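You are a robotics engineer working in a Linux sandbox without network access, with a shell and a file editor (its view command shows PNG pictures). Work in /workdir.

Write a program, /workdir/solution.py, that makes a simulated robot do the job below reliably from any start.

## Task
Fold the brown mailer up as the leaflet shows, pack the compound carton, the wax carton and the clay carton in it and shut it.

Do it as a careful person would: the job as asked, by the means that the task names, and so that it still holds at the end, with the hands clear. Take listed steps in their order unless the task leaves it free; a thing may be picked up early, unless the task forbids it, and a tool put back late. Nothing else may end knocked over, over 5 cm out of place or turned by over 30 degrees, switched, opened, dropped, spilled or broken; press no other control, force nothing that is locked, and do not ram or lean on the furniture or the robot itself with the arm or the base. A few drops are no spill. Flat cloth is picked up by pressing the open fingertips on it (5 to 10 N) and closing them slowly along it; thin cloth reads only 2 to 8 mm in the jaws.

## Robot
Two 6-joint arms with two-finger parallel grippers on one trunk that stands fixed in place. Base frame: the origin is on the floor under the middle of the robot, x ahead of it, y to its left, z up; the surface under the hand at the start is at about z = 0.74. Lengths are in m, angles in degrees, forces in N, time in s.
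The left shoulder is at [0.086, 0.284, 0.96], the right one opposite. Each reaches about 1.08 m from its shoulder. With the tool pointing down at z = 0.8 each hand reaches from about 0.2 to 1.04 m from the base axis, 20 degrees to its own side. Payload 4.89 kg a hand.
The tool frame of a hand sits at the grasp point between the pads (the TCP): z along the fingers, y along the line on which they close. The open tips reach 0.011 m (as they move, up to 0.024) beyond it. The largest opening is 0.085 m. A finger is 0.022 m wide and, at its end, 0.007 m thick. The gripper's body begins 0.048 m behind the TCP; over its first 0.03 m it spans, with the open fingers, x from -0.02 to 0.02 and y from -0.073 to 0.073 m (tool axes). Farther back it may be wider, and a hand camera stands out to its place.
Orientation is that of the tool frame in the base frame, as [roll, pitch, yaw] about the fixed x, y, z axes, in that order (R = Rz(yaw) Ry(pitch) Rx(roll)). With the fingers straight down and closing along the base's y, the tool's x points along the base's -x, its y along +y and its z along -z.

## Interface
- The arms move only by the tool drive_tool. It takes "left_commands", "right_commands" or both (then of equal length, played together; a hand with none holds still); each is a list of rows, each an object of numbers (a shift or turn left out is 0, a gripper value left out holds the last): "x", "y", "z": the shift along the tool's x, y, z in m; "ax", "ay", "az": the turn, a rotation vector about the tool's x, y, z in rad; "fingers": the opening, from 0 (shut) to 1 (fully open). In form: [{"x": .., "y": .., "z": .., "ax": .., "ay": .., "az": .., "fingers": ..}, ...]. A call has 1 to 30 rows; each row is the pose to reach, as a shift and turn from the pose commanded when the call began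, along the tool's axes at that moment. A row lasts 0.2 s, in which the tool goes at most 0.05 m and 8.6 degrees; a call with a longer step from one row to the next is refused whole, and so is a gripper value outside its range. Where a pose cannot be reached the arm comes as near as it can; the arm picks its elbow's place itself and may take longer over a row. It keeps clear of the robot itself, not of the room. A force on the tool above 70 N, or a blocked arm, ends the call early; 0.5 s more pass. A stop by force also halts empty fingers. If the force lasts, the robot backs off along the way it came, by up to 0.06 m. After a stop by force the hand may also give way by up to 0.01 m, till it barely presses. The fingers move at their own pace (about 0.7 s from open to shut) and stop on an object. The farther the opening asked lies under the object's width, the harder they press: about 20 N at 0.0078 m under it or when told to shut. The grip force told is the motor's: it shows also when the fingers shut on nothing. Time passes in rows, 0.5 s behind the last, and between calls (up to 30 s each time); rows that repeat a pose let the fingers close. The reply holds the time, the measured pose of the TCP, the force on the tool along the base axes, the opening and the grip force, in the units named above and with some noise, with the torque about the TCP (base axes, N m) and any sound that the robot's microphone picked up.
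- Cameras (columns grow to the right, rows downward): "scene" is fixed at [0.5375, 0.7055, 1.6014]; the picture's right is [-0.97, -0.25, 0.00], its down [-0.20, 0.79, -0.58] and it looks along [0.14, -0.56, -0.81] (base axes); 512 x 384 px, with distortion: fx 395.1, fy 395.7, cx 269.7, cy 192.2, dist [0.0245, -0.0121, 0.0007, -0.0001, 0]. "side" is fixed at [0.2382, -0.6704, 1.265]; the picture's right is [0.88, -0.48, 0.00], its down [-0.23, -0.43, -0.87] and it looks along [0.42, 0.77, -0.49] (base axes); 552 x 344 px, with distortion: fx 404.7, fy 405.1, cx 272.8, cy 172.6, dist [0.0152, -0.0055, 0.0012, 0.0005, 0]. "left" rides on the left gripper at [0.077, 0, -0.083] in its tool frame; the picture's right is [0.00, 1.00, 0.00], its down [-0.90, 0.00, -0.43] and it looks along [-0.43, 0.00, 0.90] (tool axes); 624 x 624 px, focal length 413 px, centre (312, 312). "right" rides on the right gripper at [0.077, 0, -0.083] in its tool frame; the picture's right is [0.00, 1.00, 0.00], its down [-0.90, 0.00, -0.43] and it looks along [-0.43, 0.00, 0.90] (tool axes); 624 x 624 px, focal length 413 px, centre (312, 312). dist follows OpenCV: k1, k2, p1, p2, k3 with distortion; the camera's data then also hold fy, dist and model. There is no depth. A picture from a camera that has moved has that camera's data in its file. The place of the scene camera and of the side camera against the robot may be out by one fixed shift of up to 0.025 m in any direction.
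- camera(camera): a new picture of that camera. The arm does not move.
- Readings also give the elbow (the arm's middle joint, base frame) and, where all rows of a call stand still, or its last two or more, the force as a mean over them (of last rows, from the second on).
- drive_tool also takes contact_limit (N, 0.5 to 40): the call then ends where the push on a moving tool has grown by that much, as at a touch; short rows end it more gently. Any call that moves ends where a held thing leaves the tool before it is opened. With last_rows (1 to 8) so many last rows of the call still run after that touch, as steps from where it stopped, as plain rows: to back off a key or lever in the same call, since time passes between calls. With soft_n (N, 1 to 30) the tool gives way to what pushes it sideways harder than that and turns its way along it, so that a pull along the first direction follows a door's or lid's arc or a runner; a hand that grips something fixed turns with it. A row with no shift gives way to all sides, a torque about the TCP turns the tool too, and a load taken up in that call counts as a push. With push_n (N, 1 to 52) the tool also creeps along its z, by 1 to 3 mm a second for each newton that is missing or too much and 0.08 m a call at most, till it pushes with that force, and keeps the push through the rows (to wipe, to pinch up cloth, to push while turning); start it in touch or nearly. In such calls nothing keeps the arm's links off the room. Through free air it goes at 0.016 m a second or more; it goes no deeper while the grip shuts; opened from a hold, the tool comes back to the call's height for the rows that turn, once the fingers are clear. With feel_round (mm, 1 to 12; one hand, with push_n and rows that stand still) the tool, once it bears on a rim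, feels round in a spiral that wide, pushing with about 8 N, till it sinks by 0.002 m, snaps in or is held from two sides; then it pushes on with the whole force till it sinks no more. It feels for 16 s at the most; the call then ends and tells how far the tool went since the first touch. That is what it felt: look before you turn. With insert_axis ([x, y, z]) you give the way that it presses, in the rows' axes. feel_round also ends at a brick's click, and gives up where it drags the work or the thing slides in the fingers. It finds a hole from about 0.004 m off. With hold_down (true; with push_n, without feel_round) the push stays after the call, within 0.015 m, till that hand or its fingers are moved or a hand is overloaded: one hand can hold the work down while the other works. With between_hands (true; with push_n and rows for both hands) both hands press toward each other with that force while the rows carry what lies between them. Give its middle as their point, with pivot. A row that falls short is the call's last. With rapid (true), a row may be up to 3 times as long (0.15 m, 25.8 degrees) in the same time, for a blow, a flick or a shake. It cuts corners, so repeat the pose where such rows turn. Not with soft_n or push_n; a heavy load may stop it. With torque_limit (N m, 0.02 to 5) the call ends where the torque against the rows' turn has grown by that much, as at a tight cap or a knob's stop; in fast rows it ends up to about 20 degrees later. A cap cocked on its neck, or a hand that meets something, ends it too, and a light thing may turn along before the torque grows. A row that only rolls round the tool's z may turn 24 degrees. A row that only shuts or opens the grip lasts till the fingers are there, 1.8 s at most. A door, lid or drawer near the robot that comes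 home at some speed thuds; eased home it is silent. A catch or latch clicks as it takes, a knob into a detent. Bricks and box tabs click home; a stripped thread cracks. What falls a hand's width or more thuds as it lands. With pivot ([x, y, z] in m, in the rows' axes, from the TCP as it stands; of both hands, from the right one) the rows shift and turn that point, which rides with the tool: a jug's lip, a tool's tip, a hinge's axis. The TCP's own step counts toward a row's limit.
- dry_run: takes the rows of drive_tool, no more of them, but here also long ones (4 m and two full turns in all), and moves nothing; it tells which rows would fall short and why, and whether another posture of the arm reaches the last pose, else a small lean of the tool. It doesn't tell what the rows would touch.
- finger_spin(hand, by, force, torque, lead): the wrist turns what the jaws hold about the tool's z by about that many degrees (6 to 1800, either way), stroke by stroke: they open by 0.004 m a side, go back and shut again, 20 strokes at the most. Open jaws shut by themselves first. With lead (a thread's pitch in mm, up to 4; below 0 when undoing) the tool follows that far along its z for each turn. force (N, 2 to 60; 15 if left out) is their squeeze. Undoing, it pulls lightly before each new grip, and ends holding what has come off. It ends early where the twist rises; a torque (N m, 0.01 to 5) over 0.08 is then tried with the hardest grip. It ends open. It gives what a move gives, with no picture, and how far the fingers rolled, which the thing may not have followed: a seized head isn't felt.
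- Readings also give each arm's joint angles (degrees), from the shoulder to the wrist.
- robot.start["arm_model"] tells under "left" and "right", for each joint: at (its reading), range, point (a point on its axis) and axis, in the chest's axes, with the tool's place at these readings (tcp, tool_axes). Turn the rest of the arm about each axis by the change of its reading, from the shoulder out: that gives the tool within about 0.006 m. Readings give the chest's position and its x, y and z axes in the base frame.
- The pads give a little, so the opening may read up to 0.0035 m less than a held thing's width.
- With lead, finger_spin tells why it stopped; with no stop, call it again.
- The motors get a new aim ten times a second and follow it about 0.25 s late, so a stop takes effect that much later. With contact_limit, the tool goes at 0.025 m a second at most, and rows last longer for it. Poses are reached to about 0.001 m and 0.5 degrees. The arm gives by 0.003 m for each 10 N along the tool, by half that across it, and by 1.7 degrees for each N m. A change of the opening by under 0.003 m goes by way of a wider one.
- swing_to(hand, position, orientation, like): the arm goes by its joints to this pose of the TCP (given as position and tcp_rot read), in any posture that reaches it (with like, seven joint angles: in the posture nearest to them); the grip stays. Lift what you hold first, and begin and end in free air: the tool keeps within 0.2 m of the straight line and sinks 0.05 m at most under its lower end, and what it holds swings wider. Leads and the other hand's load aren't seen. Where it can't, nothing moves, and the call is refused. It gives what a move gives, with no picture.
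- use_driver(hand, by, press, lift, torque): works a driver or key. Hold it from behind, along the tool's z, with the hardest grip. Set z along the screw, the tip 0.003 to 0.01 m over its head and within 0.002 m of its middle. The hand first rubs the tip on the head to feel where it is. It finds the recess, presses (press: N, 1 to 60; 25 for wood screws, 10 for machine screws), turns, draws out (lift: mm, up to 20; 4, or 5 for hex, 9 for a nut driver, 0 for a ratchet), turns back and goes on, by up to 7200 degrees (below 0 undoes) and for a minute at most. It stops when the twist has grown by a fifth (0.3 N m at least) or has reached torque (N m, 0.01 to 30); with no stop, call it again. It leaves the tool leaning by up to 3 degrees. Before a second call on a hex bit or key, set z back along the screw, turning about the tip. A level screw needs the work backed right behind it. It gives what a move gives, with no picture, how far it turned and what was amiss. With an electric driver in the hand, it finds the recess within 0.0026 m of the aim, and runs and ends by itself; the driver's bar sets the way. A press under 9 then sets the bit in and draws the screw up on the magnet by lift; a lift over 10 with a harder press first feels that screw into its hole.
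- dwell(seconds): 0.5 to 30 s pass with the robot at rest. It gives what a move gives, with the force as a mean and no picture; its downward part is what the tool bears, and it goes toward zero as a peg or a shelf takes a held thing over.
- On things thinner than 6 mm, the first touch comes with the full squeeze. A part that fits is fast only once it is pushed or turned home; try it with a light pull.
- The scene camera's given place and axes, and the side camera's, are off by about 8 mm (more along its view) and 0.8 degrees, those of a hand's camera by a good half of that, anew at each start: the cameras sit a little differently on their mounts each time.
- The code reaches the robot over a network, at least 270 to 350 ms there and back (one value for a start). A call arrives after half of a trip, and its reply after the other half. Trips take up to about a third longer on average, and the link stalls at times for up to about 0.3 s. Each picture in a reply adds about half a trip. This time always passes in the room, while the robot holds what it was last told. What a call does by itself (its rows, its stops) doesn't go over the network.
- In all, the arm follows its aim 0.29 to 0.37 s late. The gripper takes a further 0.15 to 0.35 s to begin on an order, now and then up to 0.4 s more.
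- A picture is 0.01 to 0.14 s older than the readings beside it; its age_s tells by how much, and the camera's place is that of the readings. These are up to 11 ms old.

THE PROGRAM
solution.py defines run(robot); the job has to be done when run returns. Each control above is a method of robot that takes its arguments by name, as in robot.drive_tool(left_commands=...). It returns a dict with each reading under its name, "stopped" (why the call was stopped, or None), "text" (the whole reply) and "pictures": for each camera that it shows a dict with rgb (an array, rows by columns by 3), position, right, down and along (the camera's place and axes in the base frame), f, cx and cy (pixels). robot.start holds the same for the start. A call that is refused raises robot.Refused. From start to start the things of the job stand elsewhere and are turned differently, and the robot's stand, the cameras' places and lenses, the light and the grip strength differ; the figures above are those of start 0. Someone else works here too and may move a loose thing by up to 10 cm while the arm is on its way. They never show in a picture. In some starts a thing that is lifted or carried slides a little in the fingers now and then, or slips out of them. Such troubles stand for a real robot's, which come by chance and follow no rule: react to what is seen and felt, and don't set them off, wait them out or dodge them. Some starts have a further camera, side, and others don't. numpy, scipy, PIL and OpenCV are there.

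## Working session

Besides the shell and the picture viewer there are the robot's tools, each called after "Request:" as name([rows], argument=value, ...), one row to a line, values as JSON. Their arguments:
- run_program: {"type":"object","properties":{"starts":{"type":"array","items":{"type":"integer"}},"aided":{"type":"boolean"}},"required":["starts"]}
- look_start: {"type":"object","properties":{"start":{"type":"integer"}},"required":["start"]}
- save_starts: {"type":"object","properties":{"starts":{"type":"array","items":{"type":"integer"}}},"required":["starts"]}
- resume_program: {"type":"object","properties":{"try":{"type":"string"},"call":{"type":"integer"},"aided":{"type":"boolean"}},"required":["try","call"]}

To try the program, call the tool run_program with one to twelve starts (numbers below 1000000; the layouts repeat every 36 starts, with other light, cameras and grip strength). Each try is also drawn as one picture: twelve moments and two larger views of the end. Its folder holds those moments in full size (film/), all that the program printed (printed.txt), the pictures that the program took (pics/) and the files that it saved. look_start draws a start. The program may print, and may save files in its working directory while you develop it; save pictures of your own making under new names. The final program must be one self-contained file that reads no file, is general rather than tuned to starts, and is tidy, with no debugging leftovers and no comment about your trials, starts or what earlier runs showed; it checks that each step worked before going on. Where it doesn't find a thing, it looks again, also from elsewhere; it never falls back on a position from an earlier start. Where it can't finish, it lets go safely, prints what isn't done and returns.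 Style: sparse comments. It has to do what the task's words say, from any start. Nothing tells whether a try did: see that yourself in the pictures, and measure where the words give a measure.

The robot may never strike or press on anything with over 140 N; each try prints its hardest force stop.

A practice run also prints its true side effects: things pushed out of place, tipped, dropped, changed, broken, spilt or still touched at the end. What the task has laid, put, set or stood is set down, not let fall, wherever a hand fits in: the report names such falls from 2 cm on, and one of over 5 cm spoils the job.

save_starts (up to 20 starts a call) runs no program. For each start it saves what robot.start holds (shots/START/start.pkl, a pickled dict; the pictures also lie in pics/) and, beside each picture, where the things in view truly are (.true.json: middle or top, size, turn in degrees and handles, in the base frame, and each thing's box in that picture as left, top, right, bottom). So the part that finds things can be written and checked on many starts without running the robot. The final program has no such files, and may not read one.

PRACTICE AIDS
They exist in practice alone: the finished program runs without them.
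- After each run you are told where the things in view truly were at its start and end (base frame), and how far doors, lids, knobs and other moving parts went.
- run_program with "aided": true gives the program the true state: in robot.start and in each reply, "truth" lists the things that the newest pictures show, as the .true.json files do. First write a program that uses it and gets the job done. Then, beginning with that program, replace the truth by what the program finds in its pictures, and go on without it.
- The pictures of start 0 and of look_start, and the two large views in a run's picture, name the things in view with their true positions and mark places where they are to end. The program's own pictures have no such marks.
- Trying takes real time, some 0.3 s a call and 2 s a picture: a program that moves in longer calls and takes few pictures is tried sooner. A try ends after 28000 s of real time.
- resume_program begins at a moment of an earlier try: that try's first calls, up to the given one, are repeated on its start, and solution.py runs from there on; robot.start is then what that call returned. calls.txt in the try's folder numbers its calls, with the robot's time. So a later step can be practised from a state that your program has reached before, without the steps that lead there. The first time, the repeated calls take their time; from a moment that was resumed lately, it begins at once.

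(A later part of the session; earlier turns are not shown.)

Request:
run_program(starts=[54,69,36,37,47,53,55,59,61,62,63,71], aided=true)

```text
start 54: the program ran to its end; ended at 933 s after 387 calls; force stops 0; side effects: none; picture: runs/028_start54/film.png
truly, at the start (base frame, m): brown mailer middle [0.53, -0.046, 0.741], turned -80.0 degrees; compound carton middle [0.514, 0.343, 0.749], turned 11.0 degrees; brown mailer inside top [0.534, -0.046, 0.743], turned -80.0 degrees; wax carton middle [0.534, -0.369, 0.748], turned 12.0 degrees; clay carton middle [0.503, -0.478, 0.748], turned -179.0 degrees; brown mailer right inner wall middle [0.567, -0.27, 0.741], turned to 0.0 degrees (shut 90.0, open 0.0); brown mailer right wall top middle [0.561, -0.231, 0.741], turned to 0.0 degrees (shut 90.0, open 0.0); brown mailer left outer wall middle [0.506, 0.098, 0.741], turned to 0.0 degrees (shut 90.0, open 0.0); brown mailer left back ear middle [0.611, 0.105, 0.741], turned to 0.0 degrees (shut 90.0, open 0.0); brown mailer left wall top middle [0.499, 0.138, 0.741], turned to 0.0 degrees (shut 90.0, open 0.0); brown mailer right outer wall middle [0.554, -0.19, 0.741], turned to 0.0 degrees (shut 90.0, open 0.0); brown mailer back wall middle [0.635, -0.029, 0.741], turned to -0.0 degrees (shut 90.0, open 0.0); brown mailer left inner wall middle [0.492, 0.178, 0.741], turned to 0.0 degrees (shut 90.0, open 0.0); brown mailer right front ear middle [0.449, -0.198, 0.741], turned to -0.0 degrees (shut 90.0, open 0.0); brown mailer left front ear middle [0.404, 0.071, 0.741], turned to -0.0 degrees (shut 90.0, open 0.0); brown mailer left lid wing middle [0.718, 0.113, 0.741], turned to 0.0 degrees (shut 90.0, open 0.0)
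truly, at the end (base frame, m): brown mailer middle [0.544, -0.011, 0.741], turned -89.0 degrees; compound carton middle [0.546, 0.056, 0.752], turned 2.0 degrees; brown mailer inside top [0.548, -0.011, 0.743], turned -89.0 degrees; wax carton middle [0.546, -0.067, 0.751], turned 0.0 degrees; clay carton middle [0.548, -0.002, 0.751], turned -179.0 degrees; brown mailer left wall top middle [0.542, 0.094, 0.816], turned to 92.5 degrees (shut 90.0, open 0.0); brown mailer right wall top middle [0.546, -0.116, 0.816], turned to 92.8 degrees (shut 90.0, open 0.0); brown mailer left front ear middle [0.502, 0.093, 0.779], turned to 89.6 degrees (shut 90.0, open 0.0); brown mailer left lid wing middle [0.542, 0.086, 0.786], turned to 89.2 degrees (shut 90.0, open 0.0); brown mailer right front ear middle [0.506, -0.117, 0.779], turned to 89.6 degrees (shut 90.0, open 0.0); brown mailer right lid wing middle [0.546, -0.107, 0.786], turned to 91.5 degrees (shut 90.0, open 0.0); brown mailer left outer wall middle [0.542, 0.097, 0.779], turned to 89.7 degrees (shut 90.0, open 0.0); brown mailer right outer wall middle [0.546, -0.12, 0.779], turned to 89.7 degrees (shut 90.0, open 0.0); brown mailer left inner wall middle [0.542, 0.09, 0.779], turned to 87.0 degrees (shut 90.0, open 0.0); brown mailer right inner wall middle [0.546, -0.113, 0.779], turned to 86.6 degrees (shut 90.0, open 0.0); brown mailer left back ear middle [0.579, 0.095, 0.777], turned to 89.6 degrees (shut 90.0, open 0.0)
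truly, parts that move: brown mailer right inner wall turns from 90 (shut) to 0 (open) degrees: 0 at the start, 0 to 138.3 on the way, 86.6 at the end; brown mailer right wall top turns from 90 (shut) to 0 (open) degrees: 0 at the start, 0 to 94.7 on the way, 92.8 at the end; brown mailer left outer wall turns from 90 (shut) to 0 (open) degrees: 0 at the start, -0.1 to 91.4 on the way, 89.7 at the end; brown mailer left back ear turns from 90 (shut) to 0 (open) degrees: 0 at the start, -19 to 151.3 on the way, 89.6 at the end; brown mailer left wall top turns from 90 (shut) to 0 (open) degrees: 0 at the start, -0.7 to 94.8 on the way, 92.5 at the end; brown mailer right outer wall turns from 90 (shut) to 0 (open) degrees: 0 at the start, 0 to 95 on the way, 89.7 at the end; brown mailer back wall turns from 90 (shut) to 0 (open) degrees: -0 at the start, -0 to 145.7 on the way, 91 at the end; brown mailer left inner wall turns from 90 (shut) to 0 (open) degrees: 0 at the start, 0 to 137.5 on the way, 87 at the end

start 69: the program ran to its end; ended at 952 s after 426 calls; force stops 0; side effects: none; picture: runs/028_start69/film.png
truly, at the start (base frame, m): brown mailer middle [0.651, 0.025, 0.741], turned 171.0 degrees; compound carton middle [0.512, 0.359, 0.749], turned 129.0 degrees; brown mailer inside top [0.651, 0.021, 0.743], turned 171.0 degrees; wax carton middle [0.474, -0.377, 0.748], turned 93.0 degrees; clay carton middle [0.559, -0.457, 0.748], turned 79.0 degrees; brown mailer tuck flap middle [0.605, -0.284, 0.741], turned to -0.0 degrees (shut 90.0, open 0.0); brown mailer left lid wing middle [0.744, -0.204, 0.741], turned to 0.0 degrees (shut 90.0, open 0.0); brown mailer lid middle [0.62, -0.184, 0.741], turned to 0.0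 degrees (shut 90.0, open 0.0); brown mailer right front ear middle [0.532, 0.149, 0.741], turned to -0.0 degrees (shut 90.0, open 0.0); brown mailer right outer wall middle [0.507, 0.047, 0.741], turned to 0.0 degrees (shut 90.0, open 0.0); brown mailer right wall top middle [0.467, 0.053, 0.741], turned to 0.0 degrees (shut 90.0, open 0.0); brown mailer front wall middle [0.667, 0.13, 0.741], turned to 0.0 degrees (shut 90.0, open 0.0); brown mailer right lid wing middle [0.496, -0.166, 0.741], turned to 0.0 degrees (shut 90.0, open 0.0); brown mailer right inner wall middle [0.427, 0.059, 0.741], turned to 0.0 degrees (shut 90.0, open 0.0); brown mailer left back ear middle [0.771, -0.099, 0.741], turned to 0.0 degrees (shut 90.0, open 0.0); brown mailer back wall middle [0.636, -0.081, 0.741], turned to -0.0 degrees (shut 90.0, open 0.0)
truly, at the end (base frame, m): brown mailer middle [0.551, -0.002, 0.741], turned -91.0 degrees; compound carton middle [0.555, 0.067, 0.752], turned -180.0 degrees; brown mailer inside top [0.555, -0.002, 0.743], turned -91.0 degrees; wax carton middle [0.555, -0.064, 0.751], turned 179.0 degrees; clay carton middle [0.557, 0.004, 0.751], turned -1.0 degrees; brown mailer left wall top middle [0.553, 0.103, 0.816], turned to 92.7 degrees (shut 90.0, open 0.0); brown mailer right wall top middle [0.55, -0.107, 0.816], turned to 91.1 degrees (shut 90.0, open 0.0); brown mailer left front ear middle [0.515, 0.104, 0.778], turned to 89.6 degrees (shut 90.0, open 0.0); brown mailer left lid wing middle [0.553, 0.095, 0.786], turned to 90.5 degrees (shut 90.0, open 0.0); brown mailer right lid wing middle [0.55, -0.099, 0.786], turned to 89.2 degrees (shut 90.0, open 0.0); brown mailer right front ear middle [0.512, -0.106, 0.778], turned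 to 89.6 degrees (shut 90.0, open 0.0); brown mailer left outer wall middle [0.553, 0.107, 0.779], turned to 89.7 degrees (shut 90.0, open 0.0); brown mailer left inner wall middle [0.553, 0.1, 0.779], turned to 86.7 degrees (shut 90.0, open 0.0); brown mailer right outer wall middle [0.55, -0.11, 0.779], turned to 89.6 degrees (shut 90.0, open 0.0); brown mailer right inner wall middle [0.55, -0.103, 0.779], turned to 88.3 degrees (shut 90.0, open 0.0); brown mailer left back ear middle [0.59, 0.103, 0.777], turned to 89.6 degrees (shut 90.0, open 0.0)
truly, parts that move: brown mailer tuck flap turns from 90 (shut) to 0 (open) degrees: -0 at the start, -0 to 106.8 on the way, 88.7 at the end; brown mailer left lid wing turns from 90 (shut) to 0 (open) degrees: 0 at the start, -0.5 to 162.6 on the way, 90.5 at the end; brown mailer lid turns from 90 (shut) to 0 (open) degrees: 0 at the start, -11 to 91 on the way, 91 at the end; brown mailer right front ear turns from 90 (shut) to 0 (open) degrees: -0 at the start, -28.2 to 152.2 on the way, 89.6 at the end; brown mailer right outer wall turns from 90 (shut) to 0 (open) degrees: 0 at the start, 0 to 93.8 on the way, 89.6 at the end; brown mailer right wall top turns from 90 (shut) to 0 (open) degrees: 0 at the start, -0.1 to 92.7 on the way, 91.1 at the end; brown mailer front wall turns from 90 (shut) to 0 (open) degrees: 0 at the start, 0 to 147.6 on the way, 89.3 at the end; brown mailer right lid wing turns from 90 (shut) to 0 (open) degrees: 0 at the start, -1.5 to 162.3 on the way, 89.2 at the end

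start 36: the program ran to its end; ended at 989 s after 436 calls; force stops 0; side effects: none; picture: runs/028_start36/film.png
truly, at the start (base frame, m): brown mailer middle [0.684, 0.206, 0.741], turned 179.0 degrees; compound carton middle [0.627, 0.454, 0.749], turned 76.0 degrees; brown mailer inside top [0.684, 0.202, 0.743], turned 179.0 degrees; wax carton middle [0.751, -0.222, 0.748], turned 104.0 degrees; clay carton middle [0.598, -0.316, 0.748], turned 24.0 degrees; brown mailer right front ear middle [0.549, 0.314, 0.741], turned to -0.0 degrees (shut 90.0, open 0.0); brown mailer right outer wall middle [0.538, 0.209, 0.741], turned to 0.0 degrees (shut 90.0, open 0.0); brown mailer right wall top middle [0.497, 0.209, 0.741], turned to 0.0 degrees (shut 90.0, open 0.0); brown mailer front wall middle [0.686, 0.313, 0.741], turned to 0.0 degrees (shut 90.0, open 0.0); brown mailer right inner wall middle [0.457, 0.21, 0.741], turned to 0.0 degrees (shut 90.0, open 0.0); brown mailer tuck flap middle [0.679, -0.106, 0.741], turned to -0.0 degrees (shut 90.0, open 0.0); brown mailer right lid wing middle [0.555, -0.004, 0.741], turned to 0.0 degrees (shut 90.0, open 0.0); brown mailer right back ear middle [0.546, 0.103, 0.741], turned to 0.0 degrees (shut 90.0, open 0.0); brown mailer lid middle [0.681, -0.005, 0.741], turned to 0.0 degrees (shut 90.0, open 0.0); brown mailer back wall middle [0.682, 0.1, 0.741], turned to -0.0 degrees (shut 90.0, open 0.0); brown mailer left front ear middle [0.822, 0.31, 0.741], turned to -0.0 degrees (shut 90.0, open 0.0)
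truly, at the end (base frame, m): brown mailer middle [0.581, 0.002, 0.741], turned -90.0 degrees; compound carton middle [0.583, 0.07, 0.752], turned 1.0 degrees; brown mailer inside top [0.585, 0.002, 0.743], turned -90.0 degrees; wax carton middle [0.583, -0.059, 0.751], turned 179.0 degrees; clay carton middle [0.587, 0.01, 0.751], turned -1.0 degrees; brown mailer left wall top middle [0.581, 0.107, 0.816], turned to 93.0 degrees (shut 90.0, open 0.0); brown mailer right wall top middle [0.581, -0.103, 0.816], turned to 93.1 degrees (shut 90.0, open 0.0); brown mailer left front ear middle [0.543, 0.107, 0.778], turned to 89.6 degrees (shut 90.0, open 0.0); brown mailer left lid wing middle [0.582, 0.099, 0.786], turned to 91.0 degrees (shut 90.0, open 0.0); brown mailer right front ear middle [0.543, -0.103, 0.778], turned to 89.6 degrees (shut 90.0, open 0.0); brown mailer right lid wing middle [0.581, -0.095, 0.786], turned to 89.2 degrees (shut 90.0, open 0.0); brown mailer left outer wall middle [0.581, 0.111, 0.779], turned to 89.7 degrees (shut 90.0, open 0.0); brown mailer left inner wall middle [0.581, 0.103, 0.779], turned to 86.5 degrees (shut 90.0, open 0.0); brown mailer right outer wall middle [0.581, -0.106, 0.779], turned to 89.7 degrees (shut 90.0, open 0.0); brown mailer right inner wall middle [0.581, -0.099, 0.779], turned to 86.3 degrees (shut 90.0, open 0.0); brown mailer left back ear middle [0.618, 0.107, 0.777], turned to 89.6 degrees (shut 90.0, open 0.0)
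truly, parts that move: brown mailer right front ear turns from 90 (shut) to 0 (open) degrees: -0 at the start, -28.8 to 152 on the way, 89.6 at the end; brown mailer right outer wall turns from 90 (shut) to 0 (open) degrees: 0 at the start, 0 to 93.3 on the way, 89.7 at the end; brown mailer right wall top turns from 90 (shut) to 0 (open) degrees: 0 at the start, 0 to 94.6 on the way, 93.1 at the end; brown mailer front wall turns from 90 (shut) to 0 (open) degrees: 0 at the start, 0 to 147.7 on the way, 89.3 at the end; brown mailer right inner wall turns from 90 (shut) to 0 (open) degrees: 0 at the start, -0.1 to 137.8 on the way, 86.3 at the end; brown mailer tuck flap turns from 90 (shut) to 0 (open) degrees: -0 at the start, -0 to 113.3 on the way, 88.7 at the end; brown mailer right lid wing turns from 90 (shut) to 0 (open) degrees: 0 at the start, -1.5 to 163.4 on the way, 89.2 at the end; brown mailer right back ear turns from 90 (shut) to 0 (open) degrees: 0 at the start, -19.6 to 150.8 on the way, 89.6 at the end

start 37: the program ran to its end; ended at 938 s after 409 calls; force stops 0; side effects: none; picture: runs/028_start37/film.png
truly, at the start (base frame, m): brown mailer middle [0.69, -0.09, 0.741], turned -30.0 degrees; compound carton middle [0.654, 0.454, 0.749], turned -15.0 degrees; brown mailer inside top [0.692, -0.087, 0.743], turned -30.0 degrees; wax carton middle [0.495, -0.266, 0.748], turned 172.0 degrees; clay carton middle [0.619, -0.287, 0.748], turned -49.0 degrees; brown mailer left back ear middle [0.623, 0.069, 0.741], turned to 0.0 degrees (shut 90.0, open 0.0); brown mailer left inner wall middle [0.492, 0.022, 0.741], turned to 0.0 degrees (shut 90.0, open 0.0); brown mailer left lid wing middle [0.685, 0.156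, 0.741], turned to 0.0 degrees (shut 90.0, open 0.0); brown mailer left wall top middle [0.527, 0.002, 0.741], turned to 0.0 degrees (shut 90.0, open 0.0); brown mailer left outer wall middle [0.563, -0.018, 0.741], turned to 0.0 degrees (shut 90.0, open 0.0); brown mailer front wall middle [0.637, -0.183, 0.741], turned to 0.0 degrees (shut 90.0, open 0.0); brown mailer right front ear middle [0.757, -0.249, 0.741], turned to -0.0 degrees (shut 90.0, open 0.0); brown mailer back wall middle [0.742, 0.003, 0.741], turned to -0.0 degrees (shut 90.0, open 0.0); brown mailer left front ear middle [0.519, -0.115, 0.741], turned to -0.0 degrees (shut 90.0, open 0.0); brown mailer lid middle [0.794, 0.094, 0.741], turned to 0.0 degrees (shut 90.0, open 0.0); brown mailer right outer wall middle [0.817, -0.162, 0.741], turned to 0.0 degrees (shut 90.0, open 0.0)
truly, at the end (base frame, m): brown mailer middle [0.586, -0.005, 0.741], turned -87.0 degrees; compound carton middle [0.586, 0.064, 0.752], turned 3.0 degrees; brown mailer inside top [0.59, -0.004, 0.743], turned -87.0 degrees; wax carton middle [0.591, -0.066, 0.751], turned -178.0 degrees; clay carton middle [0.589, 0.003, 0.751], turned 3.0 degrees; brown mailer left wall top middle [0.58, 0.101, 0.816], turned to 91.3 degrees (shut 90.0, open 0.0); brown mailer right wall top middle [0.591, -0.11, 0.816], turned to 92.0 degrees (shut 90.0, open 0.0); brown mailer left front ear middle [0.54, 0.098, 0.78], turned to 89.6 degrees (shut 90.0, open 0.0); brown mailer left lid wing middle [0.581, 0.093, 0.786], turned to 89.2 degrees (shut 90.0, open 0.0); brown mailer right front ear middle [0.551, -0.112, 0.78], turned to 89.6 degrees (shut 90.0, open 0.0); brown mailer left outer wall middle [0.58, 0.104, 0.779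], turned to 89.6 degrees (shut 90.0, open 0.0); brown mailer right lid wing middle [0.591, -0.102, 0.786], turned to 89.2 degrees (shut 90.0, open 0.0); brown mailer left inner wall middle [0.581, 0.097, 0.779], turned to 88.1 degrees (shut 90.0, open 0.0); brown mailer right outer wall middle [0.591, -0.113, 0.779], turned to 89.6 degrees (shut 90.0, open 0.0); brown mailer right inner wall middle [0.591, -0.106, 0.779], turned to 87.4 degrees (shut 90.0, open 0.0); brown mailer left back ear middle [0.617, 0.102, 0.777], turned to 89.6 degrees (shut 90.0, open 0.0)
truly, parts that move: brown mailer left back ear turns from 90 (shut) to 0 (open) degrees: 0 at the start, -19.8 to 150.7 on the way, 89.6 at the end; brown mailer left inner wall turns from 90 (shut) to 0 (open) degrees: 0 at the start, 0 to 137.1 on the way, 88.1 at the end; brown mailer left lid wing turns from 90 (shut) to 0 (open) degrees: 0 at the start, 0 to 161.6 on the way, 89.2 at the end; brown mailer left wall top turns from 90 (shut) to 0 (open) degrees: 0 at the start, -0.7 to 94.5 on the way, 91.3 at the end; brown mailer left outer wall turns from 90 (shut) to 0 (open) degrees: 0 at the start, -0.1 to 93.8 on the way, 89.6 at the end; brown mailer front wall turns from 90 (shut) to 0 (open) degrees: 0 at the start, 0 to 148.5 on the way, 86.1 at the end; brown mailer right front ear turns from 90 (shut) to 0 (open) degrees: -0 at the start, -31.7 to 152.9 on the way, 89.6 at the end; brown mailer back wall turns from 90 (shut) to 0 (open) degrees: -0 at the start, -0 to 146 on the way, 91 at the end

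start 47: the program ran to its end; ended at 1002 s after 451 calls; force stops 0; side effects: none; picture: runs/028_start47/film.png
truly, at the start (base frame, m): brown mailer middle [0.645, -0.086, 0.741], turned 2.0 degrees; compound carton middle [0.518, 0.414, 0.749], turned 104.0 degrees; brown mailer inside top [0.645, -0.082, 0.743], turned 2.0 degrees; wax carton middle [0.464, -0.309, 0.748], turned -45.0 degrees; clay carton middle [0.701, -0.342, 0.748], turned 17.0 degrees; brown mailer left lid wing middle [0.514, 0.122, 0.741], turned to 0.0 degrees (shut 90.0, open 0.0); brown mailer lid middle [0.639, 0.125, 0.741], turned to 0.0 degrees (shut 90.0, open 0.0); brown mailer left back ear middle [0.506, 0.015, 0.741], turned to 0.0 degrees (shut 90.0, open 0.0); brown mailer tuck flap middle [0.636, 0.226, 0.741], turned to -0.0 degrees (shut 90.0, open 0.0); brown mailer back wall middle [0.642, 0.02, 0.741], turned to -0.0 degrees (shut 90.0, open 0.0); brown mailer right lid wing middle [0.765, 0.129, 0.741], turned to 0.0 degrees (shut 90.0, open 0.0); brown mailer left front ear middle [0.512, -0.195, 0.741], turned to -0.0 degrees (shut 90.0, open 0.0); brown mailer left outer wall middle [0.499, -0.09, 0.741], turned to 0.0 degrees (shut 90.0, open 0.0); brown mailer left wall top middle [0.458, -0.092, 0.741], turned to 0.0 degrees (shut 90.0, open 0.0); brown mailer front wall middle [0.648, -0.193, 0.741], turned to 0.0 degrees (shut 90.0, open 0.0); brown mailer right back ear middle [0.778, 0.022, 0.741], turned to 0.0 degrees (shut 90.0, open 0.0)
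truly, at the end (base frame, m): brown mailer middle [0.549, -0.003, 0.741], turned -87.0 degrees; compound carton middle [0.548, 0.063, 0.752], turned -177.0 degrees; brown mailer inside top [0.553, -0.003, 0.743], turned -87.0 degrees; wax carton middle [0.554, -0.061, 0.751], turned 2.0 degrees; clay carton middle [0.553, 0.004, 0.751], turned 3.0 degrees; brown mailer left wall top middle [0.545, 0.102, 0.816], turned to 91.6 degrees (shut 90.0, open 0.0); brown mailer right wall top middle [0.554, -0.108, 0.816], turned to 92.0 degrees (shut 90.0, open 0.0); brown mailer left front ear middle [0.505, 0.1, 0.78], turned to 89.6 degrees (shut 90.0, open 0.0); brown mailer left lid wing middle [0.545, 0.093, 0.786], turned to 91.5 degrees (shut 90.0, open 0.0); brown mailer left outer wall middle [0.544, 0.105, 0.779], turned to 89.6 degrees (shut 90.0, open 0.0); brown mailer right front ear middle [0.514, -0.11, 0.78], turned to 89.6 degrees (shut 90.0, open 0.0); brown mailer right lid wing middle [0.554, -0.1, 0.786], turned to 89.2 degrees (shut 90.0, open 0.0); brown mailer left inner wall middle [0.545, 0.098, 0.779], turned to 87.9 degrees (shut 90.0, open 0.0); brown mailer right outer wall middle [0.554, -0.112, 0.779], turned to 89.6 degrees (shut 90.0, open 0.0); brown mailer right inner wall middle [0.554, -0.104, 0.779], turned to 87.5 degrees (shut 90.0, open 0.0); brown mailer left back ear middle [0.581, 0.104, 0.777], turned to 89.6 degrees (shut 90.0, open 0.0)
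truly, parts that move: brown mailer left lid wing turns from 90 (shut) to 0 (open) degrees: 0 at the start, -0.7 to 162.5 on the way, 91.5 at the end; brown mailer lid turns from 90 (shut) to 0 (open) degrees: 0 at the start, -9.5 to 91 on the way, 91 at the end; brown mailer left back ear turns from 90 (shut) to 0 (open) degrees: 0 at the start, -19.4 to 149.7 on the way, 89.6 at the end; brown mailer tuck flap turns from 90 (shut) to 0 (open) degrees: -0 at the start, -0 to 111.6 on the way, 88.6 at the end; brown mailer back wall turns from 90 (shut) to 0 (open) degrees: -0 at the start, -0 to 145.8 on the way, 91 at the end; brown mailer right lid wing turns from 90 (shut) to 0 (open) degrees: 0 at the start, -1.4 to 164.1 on the way, 89.2 at the end; brown mailer left front ear turns from 90 (shut) to 0 (open) degrees: -0 at the start, -27.6 to 152.3 on the way, 89.6 at the end; brown mailer left outer wall turns from 90 (shut) to 0 (open) degrees: 0 at the start, -0.1 to 90.4 on the way, 89.6 at the end

start 53: the program ran to its end; ended at 935 s after 406 calls; force stops 0; side effects: none; picture: runs/028_start53/film.png
truly, at the start (base frame, m): brown mailer middle [0.678, -0.142, 0.741], turned -18.0 degrees; compound carton middle [0.603, 0.451, 0.749], turned 49.0 degrees; brown mailer inside top [0.679, -0.139, 0.743], turned -18.0 degrees; wax carton middle [0.518, -0.364, 0.748], turned 94.0 degrees; clay carton middle [0.712, -0.474, 0.748], turned 117.0 degrees; brown mailer left lid wing middle [0.623, 0.098, 0.741], turned to 0.0 degrees (shut 90.0, open 0.0); brown mailer left back ear middle [0.58, -0.001, 0.741], turned to 0.0 degrees (shut 90.0, open 0.0); brown mailer lid middle [0.742, 0.059, 0.741], turned to 0.0 degrees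 (shut 90.0, open 0.0); brown mailer tuck flap middle [0.773, 0.155, 0.741], turned to -0.0 degrees (shut 90.0, open 0.0); brown mailer left inner wall middle [0.461, -0.073, 0.741], turned to -0.0 degrees (shut 90.0, open 0.0); brown mailer left wall top middle [0.5, -0.085, 0.741], turned to -0.0 degrees (shut 90.0, open 0.0); brown mailer left outer wall middle [0.539, -0.098, 0.741], turned to -0.0 degrees (shut 90.0, open 0.0); brown mailer back wall middle [0.71, -0.041, 0.741], turned to -0.0 degrees (shut 90.0, open 0.0); brown mailer front wall middle [0.645, -0.244, 0.741], turned to 0.0 degrees (shut 90.0, open 0.0); brown mailer left front ear middle [0.516, -0.201, 0.741], turned to -0.0 degrees (shut 90.0, open 0.0); brown mailer right front ear middle [0.775, -0.284, 0.741], turned to -0.0 degrees (shut 90.0, open 0.0)
truly, at the end (base frame, m): brown mailer middle [0.634, -0.008, 0.741], turned -89.0 degrees; compound carton middle [0.635, 0.058, 0.752], turned 2.0 degrees; brown mailer inside top [0.638, -0.008, 0.743], turned -89.0 degrees; wax carton middle [0.64, -0.067, 0.751], turned -180.0 degrees; clay carton middle [0.635, -0.002, 0.751], turned -179.0 degrees; brown mailer left wall top middle [0.633, 0.098, 0.816], turned to 93.0 degrees (shut 90.0, open 0.0); brown mailer right wall top middle [0.636, -0.113, 0.816], turned to 92.6 degrees (shut 90.0, open 0.0); brown mailer left front ear middle [0.595, 0.097, 0.778], turned to 89.6 degrees (shut 90.0, open 0.0); brown mailer left lid wing middle [0.633, 0.09, 0.786], turned to 89.2 degrees (shut 90.0, open 0.0); brown mailer left outer wall middle [0.633, 0.101, 0.779], turned to 89.7 degrees (shut 90.0, open 0.0); brown mailer right lid wing middle [0.636, -0.105, 0.786], turned to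 89.2 degrees (shut 90.0, open 0.0); brown mailer left inner wall middle [0.633, 0.094, 0.779], turned to 86.4 degrees (shut 90.0, open 0.0); brown mailer right outer wall middle [0.636, -0.116, 0.779], turned to 89.7 degrees (shut 90.0, open 0.0); brown mailer right inner wall middle [0.636, -0.109, 0.779], turned to 86.8 degrees (shut 90.0, open 0.0); brown mailer left back ear middle [0.67, 0.098, 0.777], turned to 89.6 degrees (shut 90.0, open 0.0); brown mailer right back ear middle [0.673, -0.112, 0.777], turned to 89.6 degrees (shut 90.0, open 0.0)
truly, parts that move: brown mailer left lid wing turns from 90 (shut) to 0 (open) degrees: 0 at the start, -0.4 to 162.8 on the way, 89.2 at the end; brown mailer left back ear turns from 90 (shut) to 0 (open) degrees: 0 at the start, -19.6 to 150.2 on the way, 89.6 at the end; brown mailer lid turns from 90 (shut) to 0 (open) degrees: 0 at the start, -10.3 to 91 on the way, 91 at the end; brown mailer tuck flap turns from 90 (shut) to 0 (open) degrees: -0 at the start, -0 to 110.2 on the way, 88.7 at the end; brown mailer left inner wall turns from 90 (shut) to 0 (open) degrees: -0 at the start, -0 to 135.6 on the way, 86.4 at the end; brown mailer left wall top turns from 90 (shut) to 0 (open) degrees: -0 at the start, -0.8 to 94.6 on the way, 93 at the end; brown mailer left outer wall turns from 90 (shut) to 0 (open) degrees: -0 at the start, -0.1 to 91.6 on the way, 89.7 at the end; brown mailer back wall turns from 90 (shut) to 0 (open) degrees: -0 at the start, -0 to 145.9 on the way, 91 at the end

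start 55: the program ran to its end; ended at 1019 s after 447 calls; force stops 0; side effects: none; picture: runs/028_start55/film.png
truly, at the start (base frame, m): brown mailer middle [0.736, -0.146, 0.741], turned -32.0 degrees; compound carton middle [0.526, 0.237, 0.749], turned 33.0 degrees; brown mailer inside top [0.738, -0.142, 0.743], turned -32.0 degrees; wax carton middle [0.831, -0.396, 0.748], turned 119.0 degrees; clay carton middle [0.528, -0.351, 0.748], turned 43.0 degrees; brown mailer front wall middle [0.68, -0.236, 0.741], turned to 0.0 degrees (shut 90.0, open 0.0); brown mailer left inner wall middle [0.543, -0.026, 0.741], turned to 0.0 degrees (shut 90.0, open 0.0); brown mailer right front ear middle [0.796, -0.307, 0.741], turned to -0.0 degrees (shut 90.0, open 0.0); brown mailer left back ear middle [0.676, 0.016, 0.741], turned to 0.0 degrees (shut 90.0, open 0.0); brown mailer left wall top middle [0.578, -0.047, 0.741], turned to 0.0 degrees (shut 90.0, open 0.0); brown mailer left lid wing middle [0.742, 0.101, 0.741], turned to 0.0 degrees (shut 90.0, open 0.0); brown mailer left outer wall middle [0.612, -0.068, 0.741], turned to 0.0 degrees (shut 90.0, open 0.0); brown mailer left front ear middle [0.565, -0.163, 0.741], turned to -0.0 degrees (shut 90.0, open 0.0); brown mailer right outer wall middle [0.86, -0.223, 0.741], turned to 0.0 degrees (shut 90.0, open 0.0)
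truly, at the end (base frame, m): brown mailer middle [0.584, 0.002, 0.741], turned -90.0 degrees; compound carton middle [0.587, 0.068, 0.752], turned 1.0 degrees; brown mailer inside top [0.588, 0.002, 0.743], turned -90.0 degrees; wax carton middle [0.585, -0.056, 0.751], turned 179.0 degrees; clay carton middle [0.589, 0.009, 0.751], turned 0.0 degrees; brown mailer left wall top middle [0.584, 0.107, 0.816], turned to 92.9 degrees (shut 90.0, open 0.0); brown mailer right wall top middle [0.583, -0.103, 0.816], turned to 93.1 degrees (shut 90.0, open 0.0); brown mailer left front ear middle [0.546, 0.107, 0.778], turned to 89.6 degrees (shut 90.0, open 0.0); brown mailer left lid wing middle [0.584, 0.099, 0.786], turned to 89.2 degrees (shut 90.0, open 0.0); brown mailer right lid wing middle [0.584, -0.095, 0.786], turned to 89.2 degrees (shut 90.0, open 0.0); brown mailer right front ear middle [0.545, -0.103, 0.778], turned to 89.6 degrees (shut 90.0, open 0.0); brown mailer left outer wall middle [0.584, 0.111, 0.779], turned to 89.7 degrees (shut 90.0, open 0.0); brown mailer left inner wall middle [0.584, 0.103, 0.779], turned to 86.6 degrees (shut 90.0, open 0.0); brown mailer right outer wall middle [0.583, -0.106, 0.779], turned to 89.7 degrees (shut 90.0, open 0.0); brown mailer right inner wall middle [0.583, -0.099, 0.779], turned to 86.4 degrees (shut 90.0, open 0.0); brown mailer left back ear middle [0.621, 0.107, 0.777], turned to 89.6 degrees (shut 90.0, open 0.0)
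truly, parts that move: brown mailer front wall turns from 90 (shut) to 0 (open) degrees: 0 at the start, 0 to 147.5 on the way, 89.3 at the end; brown mailer left inner wall turns from 90 (shut) to 0 (open) degrees: 0 at the start, 0 to 137.1 on the way, 86.6 at the end; brown mailer right front ear turns from 90 (shut) to 0 (open) degrees: -0 at the start, -27.9 to 152.4 on the way, 89.6 at the end; brown mailer left back ear turns from 90 (shut) to 0 (open) degrees: 0 at the start, -19.2 to 151.3 on the way, 89.6 at the end; brown mailer left wall top turns from 90 (shut) to 0 (open) degrees: 0 at the start, -0.7 to 94.5 on the way, 92.9 at the end; brown mailer left lid wing turns from 90 (shut) to 0 (open) degrees: 0 at the start, -0.6 to 162.4 on the way, 89.2 at the end; brown mailer left outer wall turns from 90 (shut) to 0 (open) degrees: 0 at the start, -0.2 to 92.5 on the way, 89.7 at the end; brown mailer left front ear turns from 90 (shut) to 0 (open) degrees: -0 at the start, -27.9 to 151.5 on the way, 89.6 at the end

start 59: the program ran to its end; ended at 1079 s after 474 calls; force stops 0; side effects: none; picture: runs/028_start59/film.png
truly, at the start (base frame, m): brown mailer middle [0.707, -0.086, 0.741], turned 7.0 degrees; compound carton middle [0.671, 0.324, 0.749], turned 16.0 degrees; brown mailer inside top [0.707, -0.082, 0.743], turned 7.0 degrees; wax carton middle [0.591, -0.465, 0.748], turned 58.0 degrees; clay carton middle [0.736, -0.471, 0.748], turned 153.0 degrees; brown mailer left lid wing middle [0.557, 0.11, 0.741], turned to 0.0 degrees (shut 90.0, open 0.0); brown mailer lid middle [0.682, 0.124, 0.741], turned to 0.0 degrees (shut 90.0, open 0.0); brown mailer left front ear middle [0.585, -0.207, 0.741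], turned to -0.0 degrees (shut 90.0, open 0.0); brown mailer tuck flap middle [0.67, 0.224, 0.741], turned to -0.0 degrees (shut 90.0, open 0.0); brown mailer left back ear middle [0.559, 0.002, 0.741], turned to 0.0 degrees (shut 90.0, open 0.0); brown mailer back wall middle [0.695, 0.02, 0.741], turned to -0.0 degrees (shut 90.0, open 0.0); brown mailer left inner wall middle [0.482, -0.113, 0.741], turned to 0.0 degrees (shut 90.0, open 0.0); brown mailer left wall top middle [0.522, -0.109, 0.741], turned to 0.0 degrees (shut 90.0, open 0.0); brown mailer right lid wing middle [0.806, 0.14, 0.741], turned to 0.0 degrees (shut 90.0, open 0.0); brown mailer left outer wall middle [0.562, -0.104, 0.741], turned to 0.0 degrees (shut 90.0, open 0.0); brown mailer front wall middle [0.72, -0.192, 0.741], turned to 0.0 degrees (shut 90.0, open 0.0)
truly, at the end (base frame, m): brown mailer middle [0.582, 0.003, 0.741], turned -90.0 degrees; compound carton middle [0.586, 0.07, 0.752], turned 1.0 degrees; brown mailer inside top [0.586, 0.003, 0.743], turned -90.0 degrees; wax carton middle [0.586, -0.055, 0.751], turned 0.0 degrees; clay carton middle [0.586, 0.012, 0.751], turned 180.0 degrees; brown mailer left wall top middle [0.583, 0.108, 0.816], turned to 92.4 degrees (shut 90.0, open 0.0); brown mailer right wall top middle [0.582, -0.102, 0.816], turned to 92.4 degrees (shut 90.0, open 0.0); brown mailer left front ear middle [0.544, 0.108, 0.779], turned to 89.6 degrees (shut 90.0, open 0.0); brown mailer left lid wing middle [0.583, 0.101, 0.786], turned to 89.2 degrees (shut 90.0, open 0.0); brown mailer left outer wall middle [0.583, 0.112, 0.779], turned to 89.7 degrees (shut 90.0, open 0.0); brown mailer right front ear middle [0.543, -0.102, 0.779], turned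 to 89.6 degrees (shut 90.0, open 0.0); brown mailer right lid wing middle [0.582, -0.093, 0.786], turned to 91.0 degrees (shut 90.0, open 0.0); brown mailer left inner wall middle [0.583, 0.105, 0.779], turned to 87.1 degrees (shut 90.0, open 0.0); brown mailer right outer wall middle [0.582, -0.105, 0.779], turned to 89.7 degrees (shut 90.0, open 0.0); brown mailer right inner wall middle [0.582, -0.098, 0.779], turned to 87.0 degrees (shut 90.0, open 0.0); brown mailer left back ear middle [0.619, 0.108, 0.777], turned to 89.6 degrees (shut 90.0, open 0.0)
truly, parts that move: brown mailer left lid wing turns from 90 (shut) to 0 (open) degrees: 0 at the start, -0.3 to 162.3 on the way, 89.2 at the end; brown mailer lid turns from 90 (shut) to 0 (open) degrees: 0 at the start, -9.6 to 91 on the way, 91 at the end; brown mailer left front ear turns from 90 (shut) to 0 (open) degrees: -0 at the start, -31.3 to 154.4 on the way, 89.6 at the end; brown mailer tuck flap turns from 90 (shut) to 0 (open) degrees: -0 at the start, -0 to 111 on the way, 88.7 at the end; brown mailer left back ear turns from 90 (shut) to 0 (open) degrees: 0 at the start, -20.9 to 148.6 on the way, 89.6 at the end; brown mailer back wall turns from 90 (shut) to 0 (open) degrees: -0 at the start, -0 to 146.5 on the way, 91 at the end; brown mailer left inner wall turns from 90 (shut) to 0 (open) degrees: 0 at the start, 0 to 137.8 on the way, 87.1 at the end; brown mailer left wall top turns from 90 (shut) to 0 (open) degrees: 0 at the start, -0.8 to 94.6 on the way, 92.4 at the end

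start 61: the program ran to its end; ended at 347 s after 155 calls; force stops 0; side effects: none; picture: runs/028_start61/film.png
truly, at the start (base frame, m): brown mailer middle [0.629, -0.203, 0.741], turned 12.0 degrees; compound carton middle [0.525, 0.279, 0.749], turned 79.0 degrees; brown mailer inside top [0.629, -0.199, 0.743], turned 12.0 degrees; wax carton middle [0.528, -0.599, 0.748], turned -177.0 degrees; clay carton middle [0.571, -0.457, 0.748], turned -137.0 degrees; brown mailer lid middle [0.584, 0.003, 0.741], turned to 0.0 degrees (shut 90.0, open 0.0); brown mailer tuck flap middle [0.562, 0.102, 0.741], turned to -0.0 degrees (shut 90.0, open 0.0); brown mailer left lid wing middle [0.461, -0.023, 0.741], turned to 0.0 degrees (shut 90.0, open 0.0); brown mailer back wall middle [0.607, -0.099, 0.741], turned to -0.0 degrees (shut 90.0, open 0.0); brown mailer right lid wing middle [0.707, 0.031, 0.741], turned to 0.0 degrees (shut 90.0, open 0.0); brown mailer left back ear middle [0.474, -0.13, 0.741], turned to 0.0 degrees (shut 90.0, open 0.0); brown mailer right back ear middle [0.74, -0.071, 0.741], turned to 0.0 degrees (shut 90.0, open 0.0); brown mailer left front ear middle [0.519, -0.335, 0.741], turned to -0.0 degrees (shut 90.0, open 0.0); brown mailer left inner wall middle [0.408, -0.252, 0.741], turned to 0.0 degrees (shut 90.0, open 0.0); brown mailer left outer wall middle [0.487, -0.234, 0.741], turned to 0.0 degrees (shut 90.0, open 0.0); brown mailer left wall top middle [0.447, -0.243, 0.741], turned to 0.0 degrees (shut 90.0, open 0.0)
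truly, at the end (base frame, m): brown mailer middle [0.525, 0.014, 0.741], turned -87.0 degrees; compound carton middle [0.769, 0.278, 0.749], turned 0.0 degrees; brown mailer inside top [0.529, 0.014, 0.743], turned -87.0 degrees; wax carton middle [0.528, -0.599, 0.748], turned -177.0 degrees; clay carton middle [0.571, -0.457, 0.748], turned -137.0 degrees; brown mailer right lid wing middle [0.743, -0.101, 0.742], turned to 0.5 degrees (shut 90.0, open 0.0); brown mailer left front ear middle [0.439, 0.146, 0.777], turned to -10.4 degrees (shut 90.0, open 0.0); brown mailer tuck flap middle [0.837, 0.029, 0.742], turned to 0.0 degrees (shut 90.0, open 0.0); mailer leaflet middle [1.043, -0.092, 0.873], turned -94.0 degrees; brown mailer lid middle [0.736, 0.024, 0.742], turned to 0.0 degrees (shut 90.0, open 0.0); brown mailer left outer wall middle [0.518, 0.16, 0.742], turned to 0.1 degrees (shut 90.0, open 0.0); brown mailer left wall top middle [0.516, 0.201, 0.742], turned to -0.0 degrees (shut 90.0, open 0.0); brown mailer left inner wall middle [0.514, 0.241, 0.742], turned to -0.1 degrees (shut 90.0, open 0.0); brown mailer front wall middle [0.451, 0.01, 0.778], turned to 82.6 degrees (shut 90.0, open 0.0); brown mailer right back ear middle [0.637, -0.117, 0.742], turned to 0.2 degrees (shut 90.0, open 0.0); brown mailer left back ear middle [0.624, 0.155, 0.742], turned to 0.2 degrees (shut 90.0, open 0.0)
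truly, parts that move: brown mailer lid turns from 90 (shut) to 0 (open) degrees: 0 at the start, -0.1 to 0 on the way, 0 at the end; brown mailer tuck flap turns from 90 (shut) to 0 (open) degrees: -0 at the start, -0 to -0 on the way, 0 at the end; brown mailer left lid wing turns from 90 (shut) to 0 (open) degrees: 0 at the start, 0 to 0.5 on the way, 0.4 at the end; brown mailer back wall turns from 90 (shut) to 0 (open) degrees: -0 at the start, -0 to 0.1 on the way, -0 at the end; brown mailer right lid wing turns from 90 (shut) to 0 (open) degrees: 0 at the start, 0 to 0.6 on the way, 0.5 at the end; brown mailer left back ear turns from 90 (shut) to 0 (open) degrees: 0 at the start, 0 to 0.3 on the way, 0.2 at the end; brown mailer right back ear turns from 90 (shut) to 0 (open) degrees: 0 at the start, 0 to 0.2 on the way, 0.2 at the end; brown mailer left front ear turns from 90 (shut) to 0 (open) degrees: -0 at the start, -27.9 to 0.1 on the way, -10.4 at the end
Not done: folding, packing, shutting (a panel would not come up).

start 62: the program ran to its end; ended at 948 s after 418 calls; force stops 0; side effects: none; picture: runs/028_start62/film.png
truly, at the start (base frame, m): brown mailer middle [0.72, 0.12, 0.741], turned -42.0 degrees; compound carton middle [0.611, 0.508, 0.749], turned -152.0 degrees; brown mailer inside top [0.723, 0.123, 0.743], turned -42.0 degrees; wax carton middle [0.52, -0.279, 0.748], turned 33.0 degrees; clay carton middle [0.517, -0.054, 0.748], turned 127.0 degrees; brown mailer left lid wing middle [0.77, 0.362, 0.741], turned to 0.0 degrees (shut 90.0, open 0.0); brown mailer left back ear middle [0.69, 0.29, 0.741], turned to 0.0 degrees (shut 90.0, open 0.0); brown mailer left inner wall middle [0.552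, 0.273, 0.741], turned to 0.0 degrees (shut 90.0, open 0.0); brown mailer front wall middle [0.649, 0.042, 0.741], turned to 0.0 degrees (shut 90.0, open 0.0); brown mailer left wall top middle [0.582, 0.246, 0.741], turned to 0.0 degrees (shut 90.0, open 0.0); brown mailer right front ear middle [0.75, -0.049, 0.741], turned to -0.0 degrees (shut 90.0, open 0.0); brown mailer left outer wall middle [0.612, 0.219, 0.741], turned to 0.0 degrees (shut 90.0, open 0.0); brown mailer left front ear middle [0.549, 0.134, 0.741], turned to -0.0 degrees (shut 90.0, open 0.0); brown mailer lid middle [0.863, 0.277, 0.741], turned to 0.0 degrees (shut 90.0, open 0.0); brown mailer back wall middle [0.792, 0.199, 0.741], turned to -0.0 degrees (shut 90.0, open 0.0)
truly, at the end (base frame, m): brown mailer middle [0.585, 0.006, 0.741], turned -87.0 degrees; compound carton middle [0.583, 0.072, 0.752], turned -175.0 degrees; brown mailer inside top [0.589, 0.007, 0.743], turned -87.0 degrees; wax carton middle [0.593, -0.054, 0.751], turned 3.0 degrees; clay carton middle [0.591, 0.012, 0.751], turned -177.0 degrees; brown mailer left wall top middle [0.58, 0.111, 0.816], turned to 92.9 degrees (shut 90.0, open 0.0); brown mailer right wall top middle [0.591, -0.099, 0.816], turned to 92.9 degrees (shut 90.0, open 0.0); brown mailer left front ear middle [0.542, 0.109, 0.778], turned to 89.6 degrees (shut 90.0, open 0.0); brown mailer left lid wing middle [0.581, 0.104, 0.786], turned to 89.2 degrees (shut 90.0, open 0.0); brown mailer right lid wing middle [0.591, -0.091, 0.786], turned to 89.2 degrees (shut 90.0, open 0.0); brown mailer right front ear middle [0.553, -0.101, 0.778], turned to 89.6 degrees (shut 90.0, open 0.0); brown mailer left outer wall middle [0.58, 0.115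, 0.779], turned to 89.7 degrees (shut 90.0, open 0.0); brown mailer left inner wall middle [0.58, 0.108, 0.779], turned to 86.5 degrees (shut 90.0, open 0.0); brown mailer right outer wall middle [0.591, -0.102, 0.779], turned to 89.7 degrees (shut 90.0, open 0.0); brown mailer right inner wall middle [0.591, -0.095, 0.779], turned to 86.5 degrees (shut 90.0, open 0.0); brown mailer left back ear middle [0.617, 0.113, 0.777], turned to 89.6 degrees (shut 90.0, open 0.0)
truly, parts that move: brown mailer left lid wing turns from 90 (shut) to 0 (open) degrees: 0 at the start, -0.3 to 164.5 on the way, 89.2 at the end; brown mailer left back ear turns from 90 (shut) to 0 (open) degrees: 0 at the start, -19.9 to 148.8 on the way, 89.6 at the end; brown mailer left inner wall turns from 90 (shut) to 0 (open) degrees: 0 at the start, 0 to 136.9 on the way, 86.5 at the end; brown mailer front wall turns from 90 (shut) to 0 (open) degrees: 0 at the start, 0 to 149.9 on the way, 89.3 at the end; brown mailer left wall top turns from 90 (shut) to 0 (open) degrees: 0 at the start, -0.7 to 94.6 on the way, 92.9 at the end; brown mailer right front ear turns from 90 (shut) to 0 (open) degrees: -0 at the start, -38.1 to 152.8 on the way, 89.6 at the end; brown mailer left outer wall turns from 90 (shut) to 0 (open) degrees: 0 at the start, -0.1 to 93.2 on the way, 89.7 at the end; brown mailer left front ear turns from 90 (shut) to 0 (open) degrees: -0 at the start, -38.1 to 153.6 on the way, 89.6 at the end

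start 63: the program ran to its end; ended at 932 s after 395 calls; force stops 0; side effects: none; picture: runs/028_start63/film.png
truly, at the start (base frame, m): brown mailer middle [0.643, -0.234, 0.741], turned -47.0 degrees; compound carton middle [0.524, 0.325, 0.749], turned 126.0 degrees; brown mailer inside top [0.646, -0.231, 0.743], turned -47.0 degrees; wax carton middle [0.566, -0.477, 0.748], turned -58.0 degrees; clay carton middle [0.722, -0.519, 0.748], turned -141.0 degrees; brown mailer left back ear middle [0.628, -0.063, 0.741], turned to 0.0 degrees (shut 90.0, open 0.0); brown mailer left inner wall middle [0.489, -0.067, 0.741], turned to 0.0 degrees (shut 90.0, open 0.0); brown mailer left wall top middle [0.516, -0.097, 0.741], turned to 0.0 degrees (shut 90.0, open 0.0); brown mailer left outer wall middle [0.544, -0.127, 0.741], turned to 0.0 degrees (shut 90.0, open 0.0); brown mailer left lid wing middle [0.714, 0.002, 0.741], turned to 0.0 degrees (shut 90.0, open 0.0); brown mailer front wall middle [0.565, -0.306, 0.741], turned to 0.0 degrees (shut 90.0, open 0.0); brown mailer right front ear middle [0.658, -0.406, 0.741], turned to -0.0 degrees (shut 90.0, open 0.0); brown mailer left front ear middle [0.473, -0.206, 0.741], turned to -0.0 degrees (shut 90.0, open 0.0); brown mailer back wall middle [0.721, -0.162, 0.741], turned to -0.0 degrees (shut 90.0, open 0.0); brown mailer lid middle [0.798, -0.091, 0.741], turned to 0.0 degrees (shut 90.0, open 0.0); brown mailer right outer wall middle [0.742, -0.341, 0.741], turned to 0.0 degrees (shut 90.0, open 0.0)
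truly, at the end (base frame, m): brown mailer middle [0.577, -0.002, 0.741], turned -89.0 degrees; compound carton middle [0.58, 0.064, 0.752], turned 180.0 degrees; brown mailer inside top [0.581, -0.002, 0.743], turned -89.0 degrees; wax carton middle [0.582, -0.062, 0.751], turned 0.0 degrees; clay carton middle [0.579, 0.004, 0.751], turned -179.0 degrees; brown mailer left wall top middle [0.574, 0.103, 0.816], turned to 93.4 degrees (shut 90.0, open 0.0); brown mailer right wall top middle [0.579, -0.107, 0.816], turned to 92.8 degrees (shut 90.0, open 0.0); brown mailer left front ear middle [0.536, 0.102, 0.778], turned to 89.6 degrees (shut 90.0, open 0.0); brown mailer left lid wing middle [0.575, 0.094, 0.786], turned to 91.2 degrees (shut 90.0, open 0.0); brown mailer left outer wall middle [0.574, 0.107, 0.779], turned to 89.7 degrees (shut 90.0, open 0.0); brown mailer right front ear middle [0.541, -0.108, 0.778], turned to 89.6 degrees (shut 90.0, open 0.0); brown mailer left inner wall middle [0.574, 0.099, 0.779], turned to 86.1 degrees (shut 90.0, open 0.0); brown mailer right lid wing middle [0.58, -0.099, 0.786], turned to 90.3 degrees (shut 90.0, open 0.0); brown mailer right outer wall middle [0.579, -0.11, 0.779], turned to 89.7 degrees (shut 90.0, open 0.0); brown mailer right inner wall middle [0.579, -0.103, 0.779], turned to 86.6 degrees (shut 90.0, open 0.0); brown mailer left back ear middle [0.611, 0.104, 0.777], turned to 89.6 degrees (shut 90.0, open 0.0)
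truly, parts that move: brown mailer left back ear turns from 90 (shut) to 0 (open) degrees: 0 at the start, -19.2 to 148.7 on the way, 89.6 at the end; brown mailer left inner wall turns from 90 (shut) to 0 (open) degrees: 0 at the start, -0.1 to 138.9 on the way, 86.1 at the end; brown mailer left wall top turns from 90 (shut) to 0 (open) degrees: 0 at the start, -0.7 to 94.7 on the way, 93.4 at the end; brown mailer left outer wall turns from 90 (shut) to 0 (open) degrees: 0 at the start, -0.1 to 92.9 on the way, 89.7 at the end; brown mailer left lid wing turns from 90 (shut) to 0 (open) degrees: 0 at the start, -0.7 to 164 on the way, 91.2 at the end; brown mailer front wall turns from 90 (shut) to 0 (open) degrees: 0 at the start, 0 to 147.1 on the way, 89.3 at the end; brown mailer right front ear turns from 90 (shut) to 0 (open) degrees: -0 at the start, -27.9 to 154.6 on the way, 89.6 at the end; brown mailer left front ear turns from 90 (shut) to 0 (open) degrees: -0 at the start, -27.9 to 153.7 on the way, 89.6 at the end

start 71: the program ran to its end; ended at 922 s after 401 calls; force stops 0; side effects: none; picture: runs/028_start71/film.png
truly, at the start (base frame, m): brown mailer middle [0.563, -0.083, 0.741], turned -72.0 degrees; compound carton middle [0.554, 0.309, 0.749], turned -134.0 degrees; brown mailer inside top [0.567, -0.082, 0.743], turned -72.0 degrees; wax carton middle [0.468, -0.363, 0.748], turned 102.0 degrees; clay carton middle [0.578, -0.422, 0.748], turned -138.0 degrees; brown mailer right inner wall middle [0.634, -0.299, 0.741], turned to 0.0 degrees (shut 90.0, open 0.0); brown mailer right front ear middle [0.506, -0.246, 0.741], turned to -0.0 degrees (shut 90.0, open 0.0); brown mailer right wall top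 middle [0.622, -0.26, 0.741], turned to 0.0 degrees (shut 90.0, open 0.0); brown mailer right outer wall middle [0.609, -0.222, 0.741], turned to 0.0 degrees (shut 90.0, open 0.0); brown mailer left wall top middle [0.504, 0.094, 0.741], turned to 0.0 degrees (shut 90.0, open 0.0); brown mailer left outer wall middle [0.517, 0.055, 0.741], turned to 0.0 degrees (shut 90.0, open 0.0); brown mailer left inner wall middle [0.491, 0.132, 0.741], turned to 0.0 degrees (shut 90.0, open 0.0); brown mailer left back ear middle [0.62, 0.079, 0.741], turned to 0.0 degrees (shut 90.0, open 0.0); brown mailer left front ear middle [0.42, 0.013, 0.741], turned to -0.0 degrees (shut 90.0, open 0.0); brown mailer left lid wing middle [0.725, 0.103, 0.741], turned to 0.0 degrees (shut 90.0, open 0.0); brown mailer back wall middle [0.664, -0.05, 0.741], turned to -0.0 degrees (shut 90.0, open 0.0)
truly, at the end (base frame, m): brown mailer middle [0.55, -0.004, 0.741], turned -88.0 degrees; compound carton middle [0.549, 0.057, 0.752], turned -177.0 degrees; brown mailer inside top [0.554, -0.004, 0.743], turned -88.0 degrees; wax carton middle [0.554, -0.059, 0.751], turned -179.0 degrees; clay carton middle [0.554, 0.003, 0.751], turned -178.0 degrees; brown mailer left wall top middle [0.547, 0.101, 0.816], turned to 92.7 degrees (shut 90.0, open 0.0); brown mailer right wall top middle [0.553, -0.109, 0.816], turned to 92.8 degrees (shut 90.0, open 0.0); brown mailer left front ear middle [0.509, 0.1, 0.778], turned to 89.6 degrees (shut 90.0, open 0.0); brown mailer left lid wing middle [0.547, 0.093, 0.786], turned to 89.2 degrees (shut 90.0, open 0.0); brown mailer right lid wing middle [0.553, -0.101, 0.786], turned to 89.2 degrees (shut 90.0, open 0.0); brown mailer left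 outer wall middle [0.547, 0.105, 0.779], turned to 89.7 degrees (shut 90.0, open 0.0); brown mailer right front ear middle [0.515, -0.11, 0.778], turned to 89.6 degrees (shut 90.0, open 0.0); brown mailer left inner wall middle [0.547, 0.097, 0.779], turned to 86.8 degrees (shut 90.0, open 0.0); brown mailer right outer wall middle [0.553, -0.112, 0.779], turned to 89.7 degrees (shut 90.0, open 0.0); brown mailer right inner wall middle [0.553, -0.105, 0.779], turned to 86.6 degrees (shut 90.0, open 0.0); brown mailer left back ear middle [0.584, 0.102, 0.777], turned to 89.6 degrees (shut 90.0, open 0.0)
truly, parts that move: brown mailer right inner wall turns from 90 (shut) to 0 (open) degrees: 0 at the start, -0.1 to 137.8 on the way, 86.6 at the end; brown mailer right front ear turns from 90 (shut) to 0 (open) degrees: -0 at the start, -32 to 153.7 on the way, 89.6 at the end; brown mailer right wall top turns from 90 (shut) to 0 (open) degrees: 0 at the start, 0 to 94.6 on the way, 92.8 at the end; brown mailer right outer wall turns from 90 (shut) to 0 (open) degrees: 0 at the start, 0 to 93.7 on the way, 89.7 at the end; brown mailer left wall top turns from 90 (shut) to 0 (open) degrees: 0 at the start, -0.7 to 94.6 on the way, 92.7 at the end; brown mailer left outer wall turns from 90 (shut) to 0 (open) degrees: 0 at the start, -0.1 to 94.2 on the way, 89.7 at the end; brown mailer left inner wall turns from 90 (shut) to 0 (open) degrees: 0 at the start, -0.1 to 137.7 on the way, 86.8 at the end; brown mailer left back ear turns from 90 (shut) to 0 (open) degrees: 0 at the start, -20.8 to 150.9 on the way, 89.6 at the end
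```

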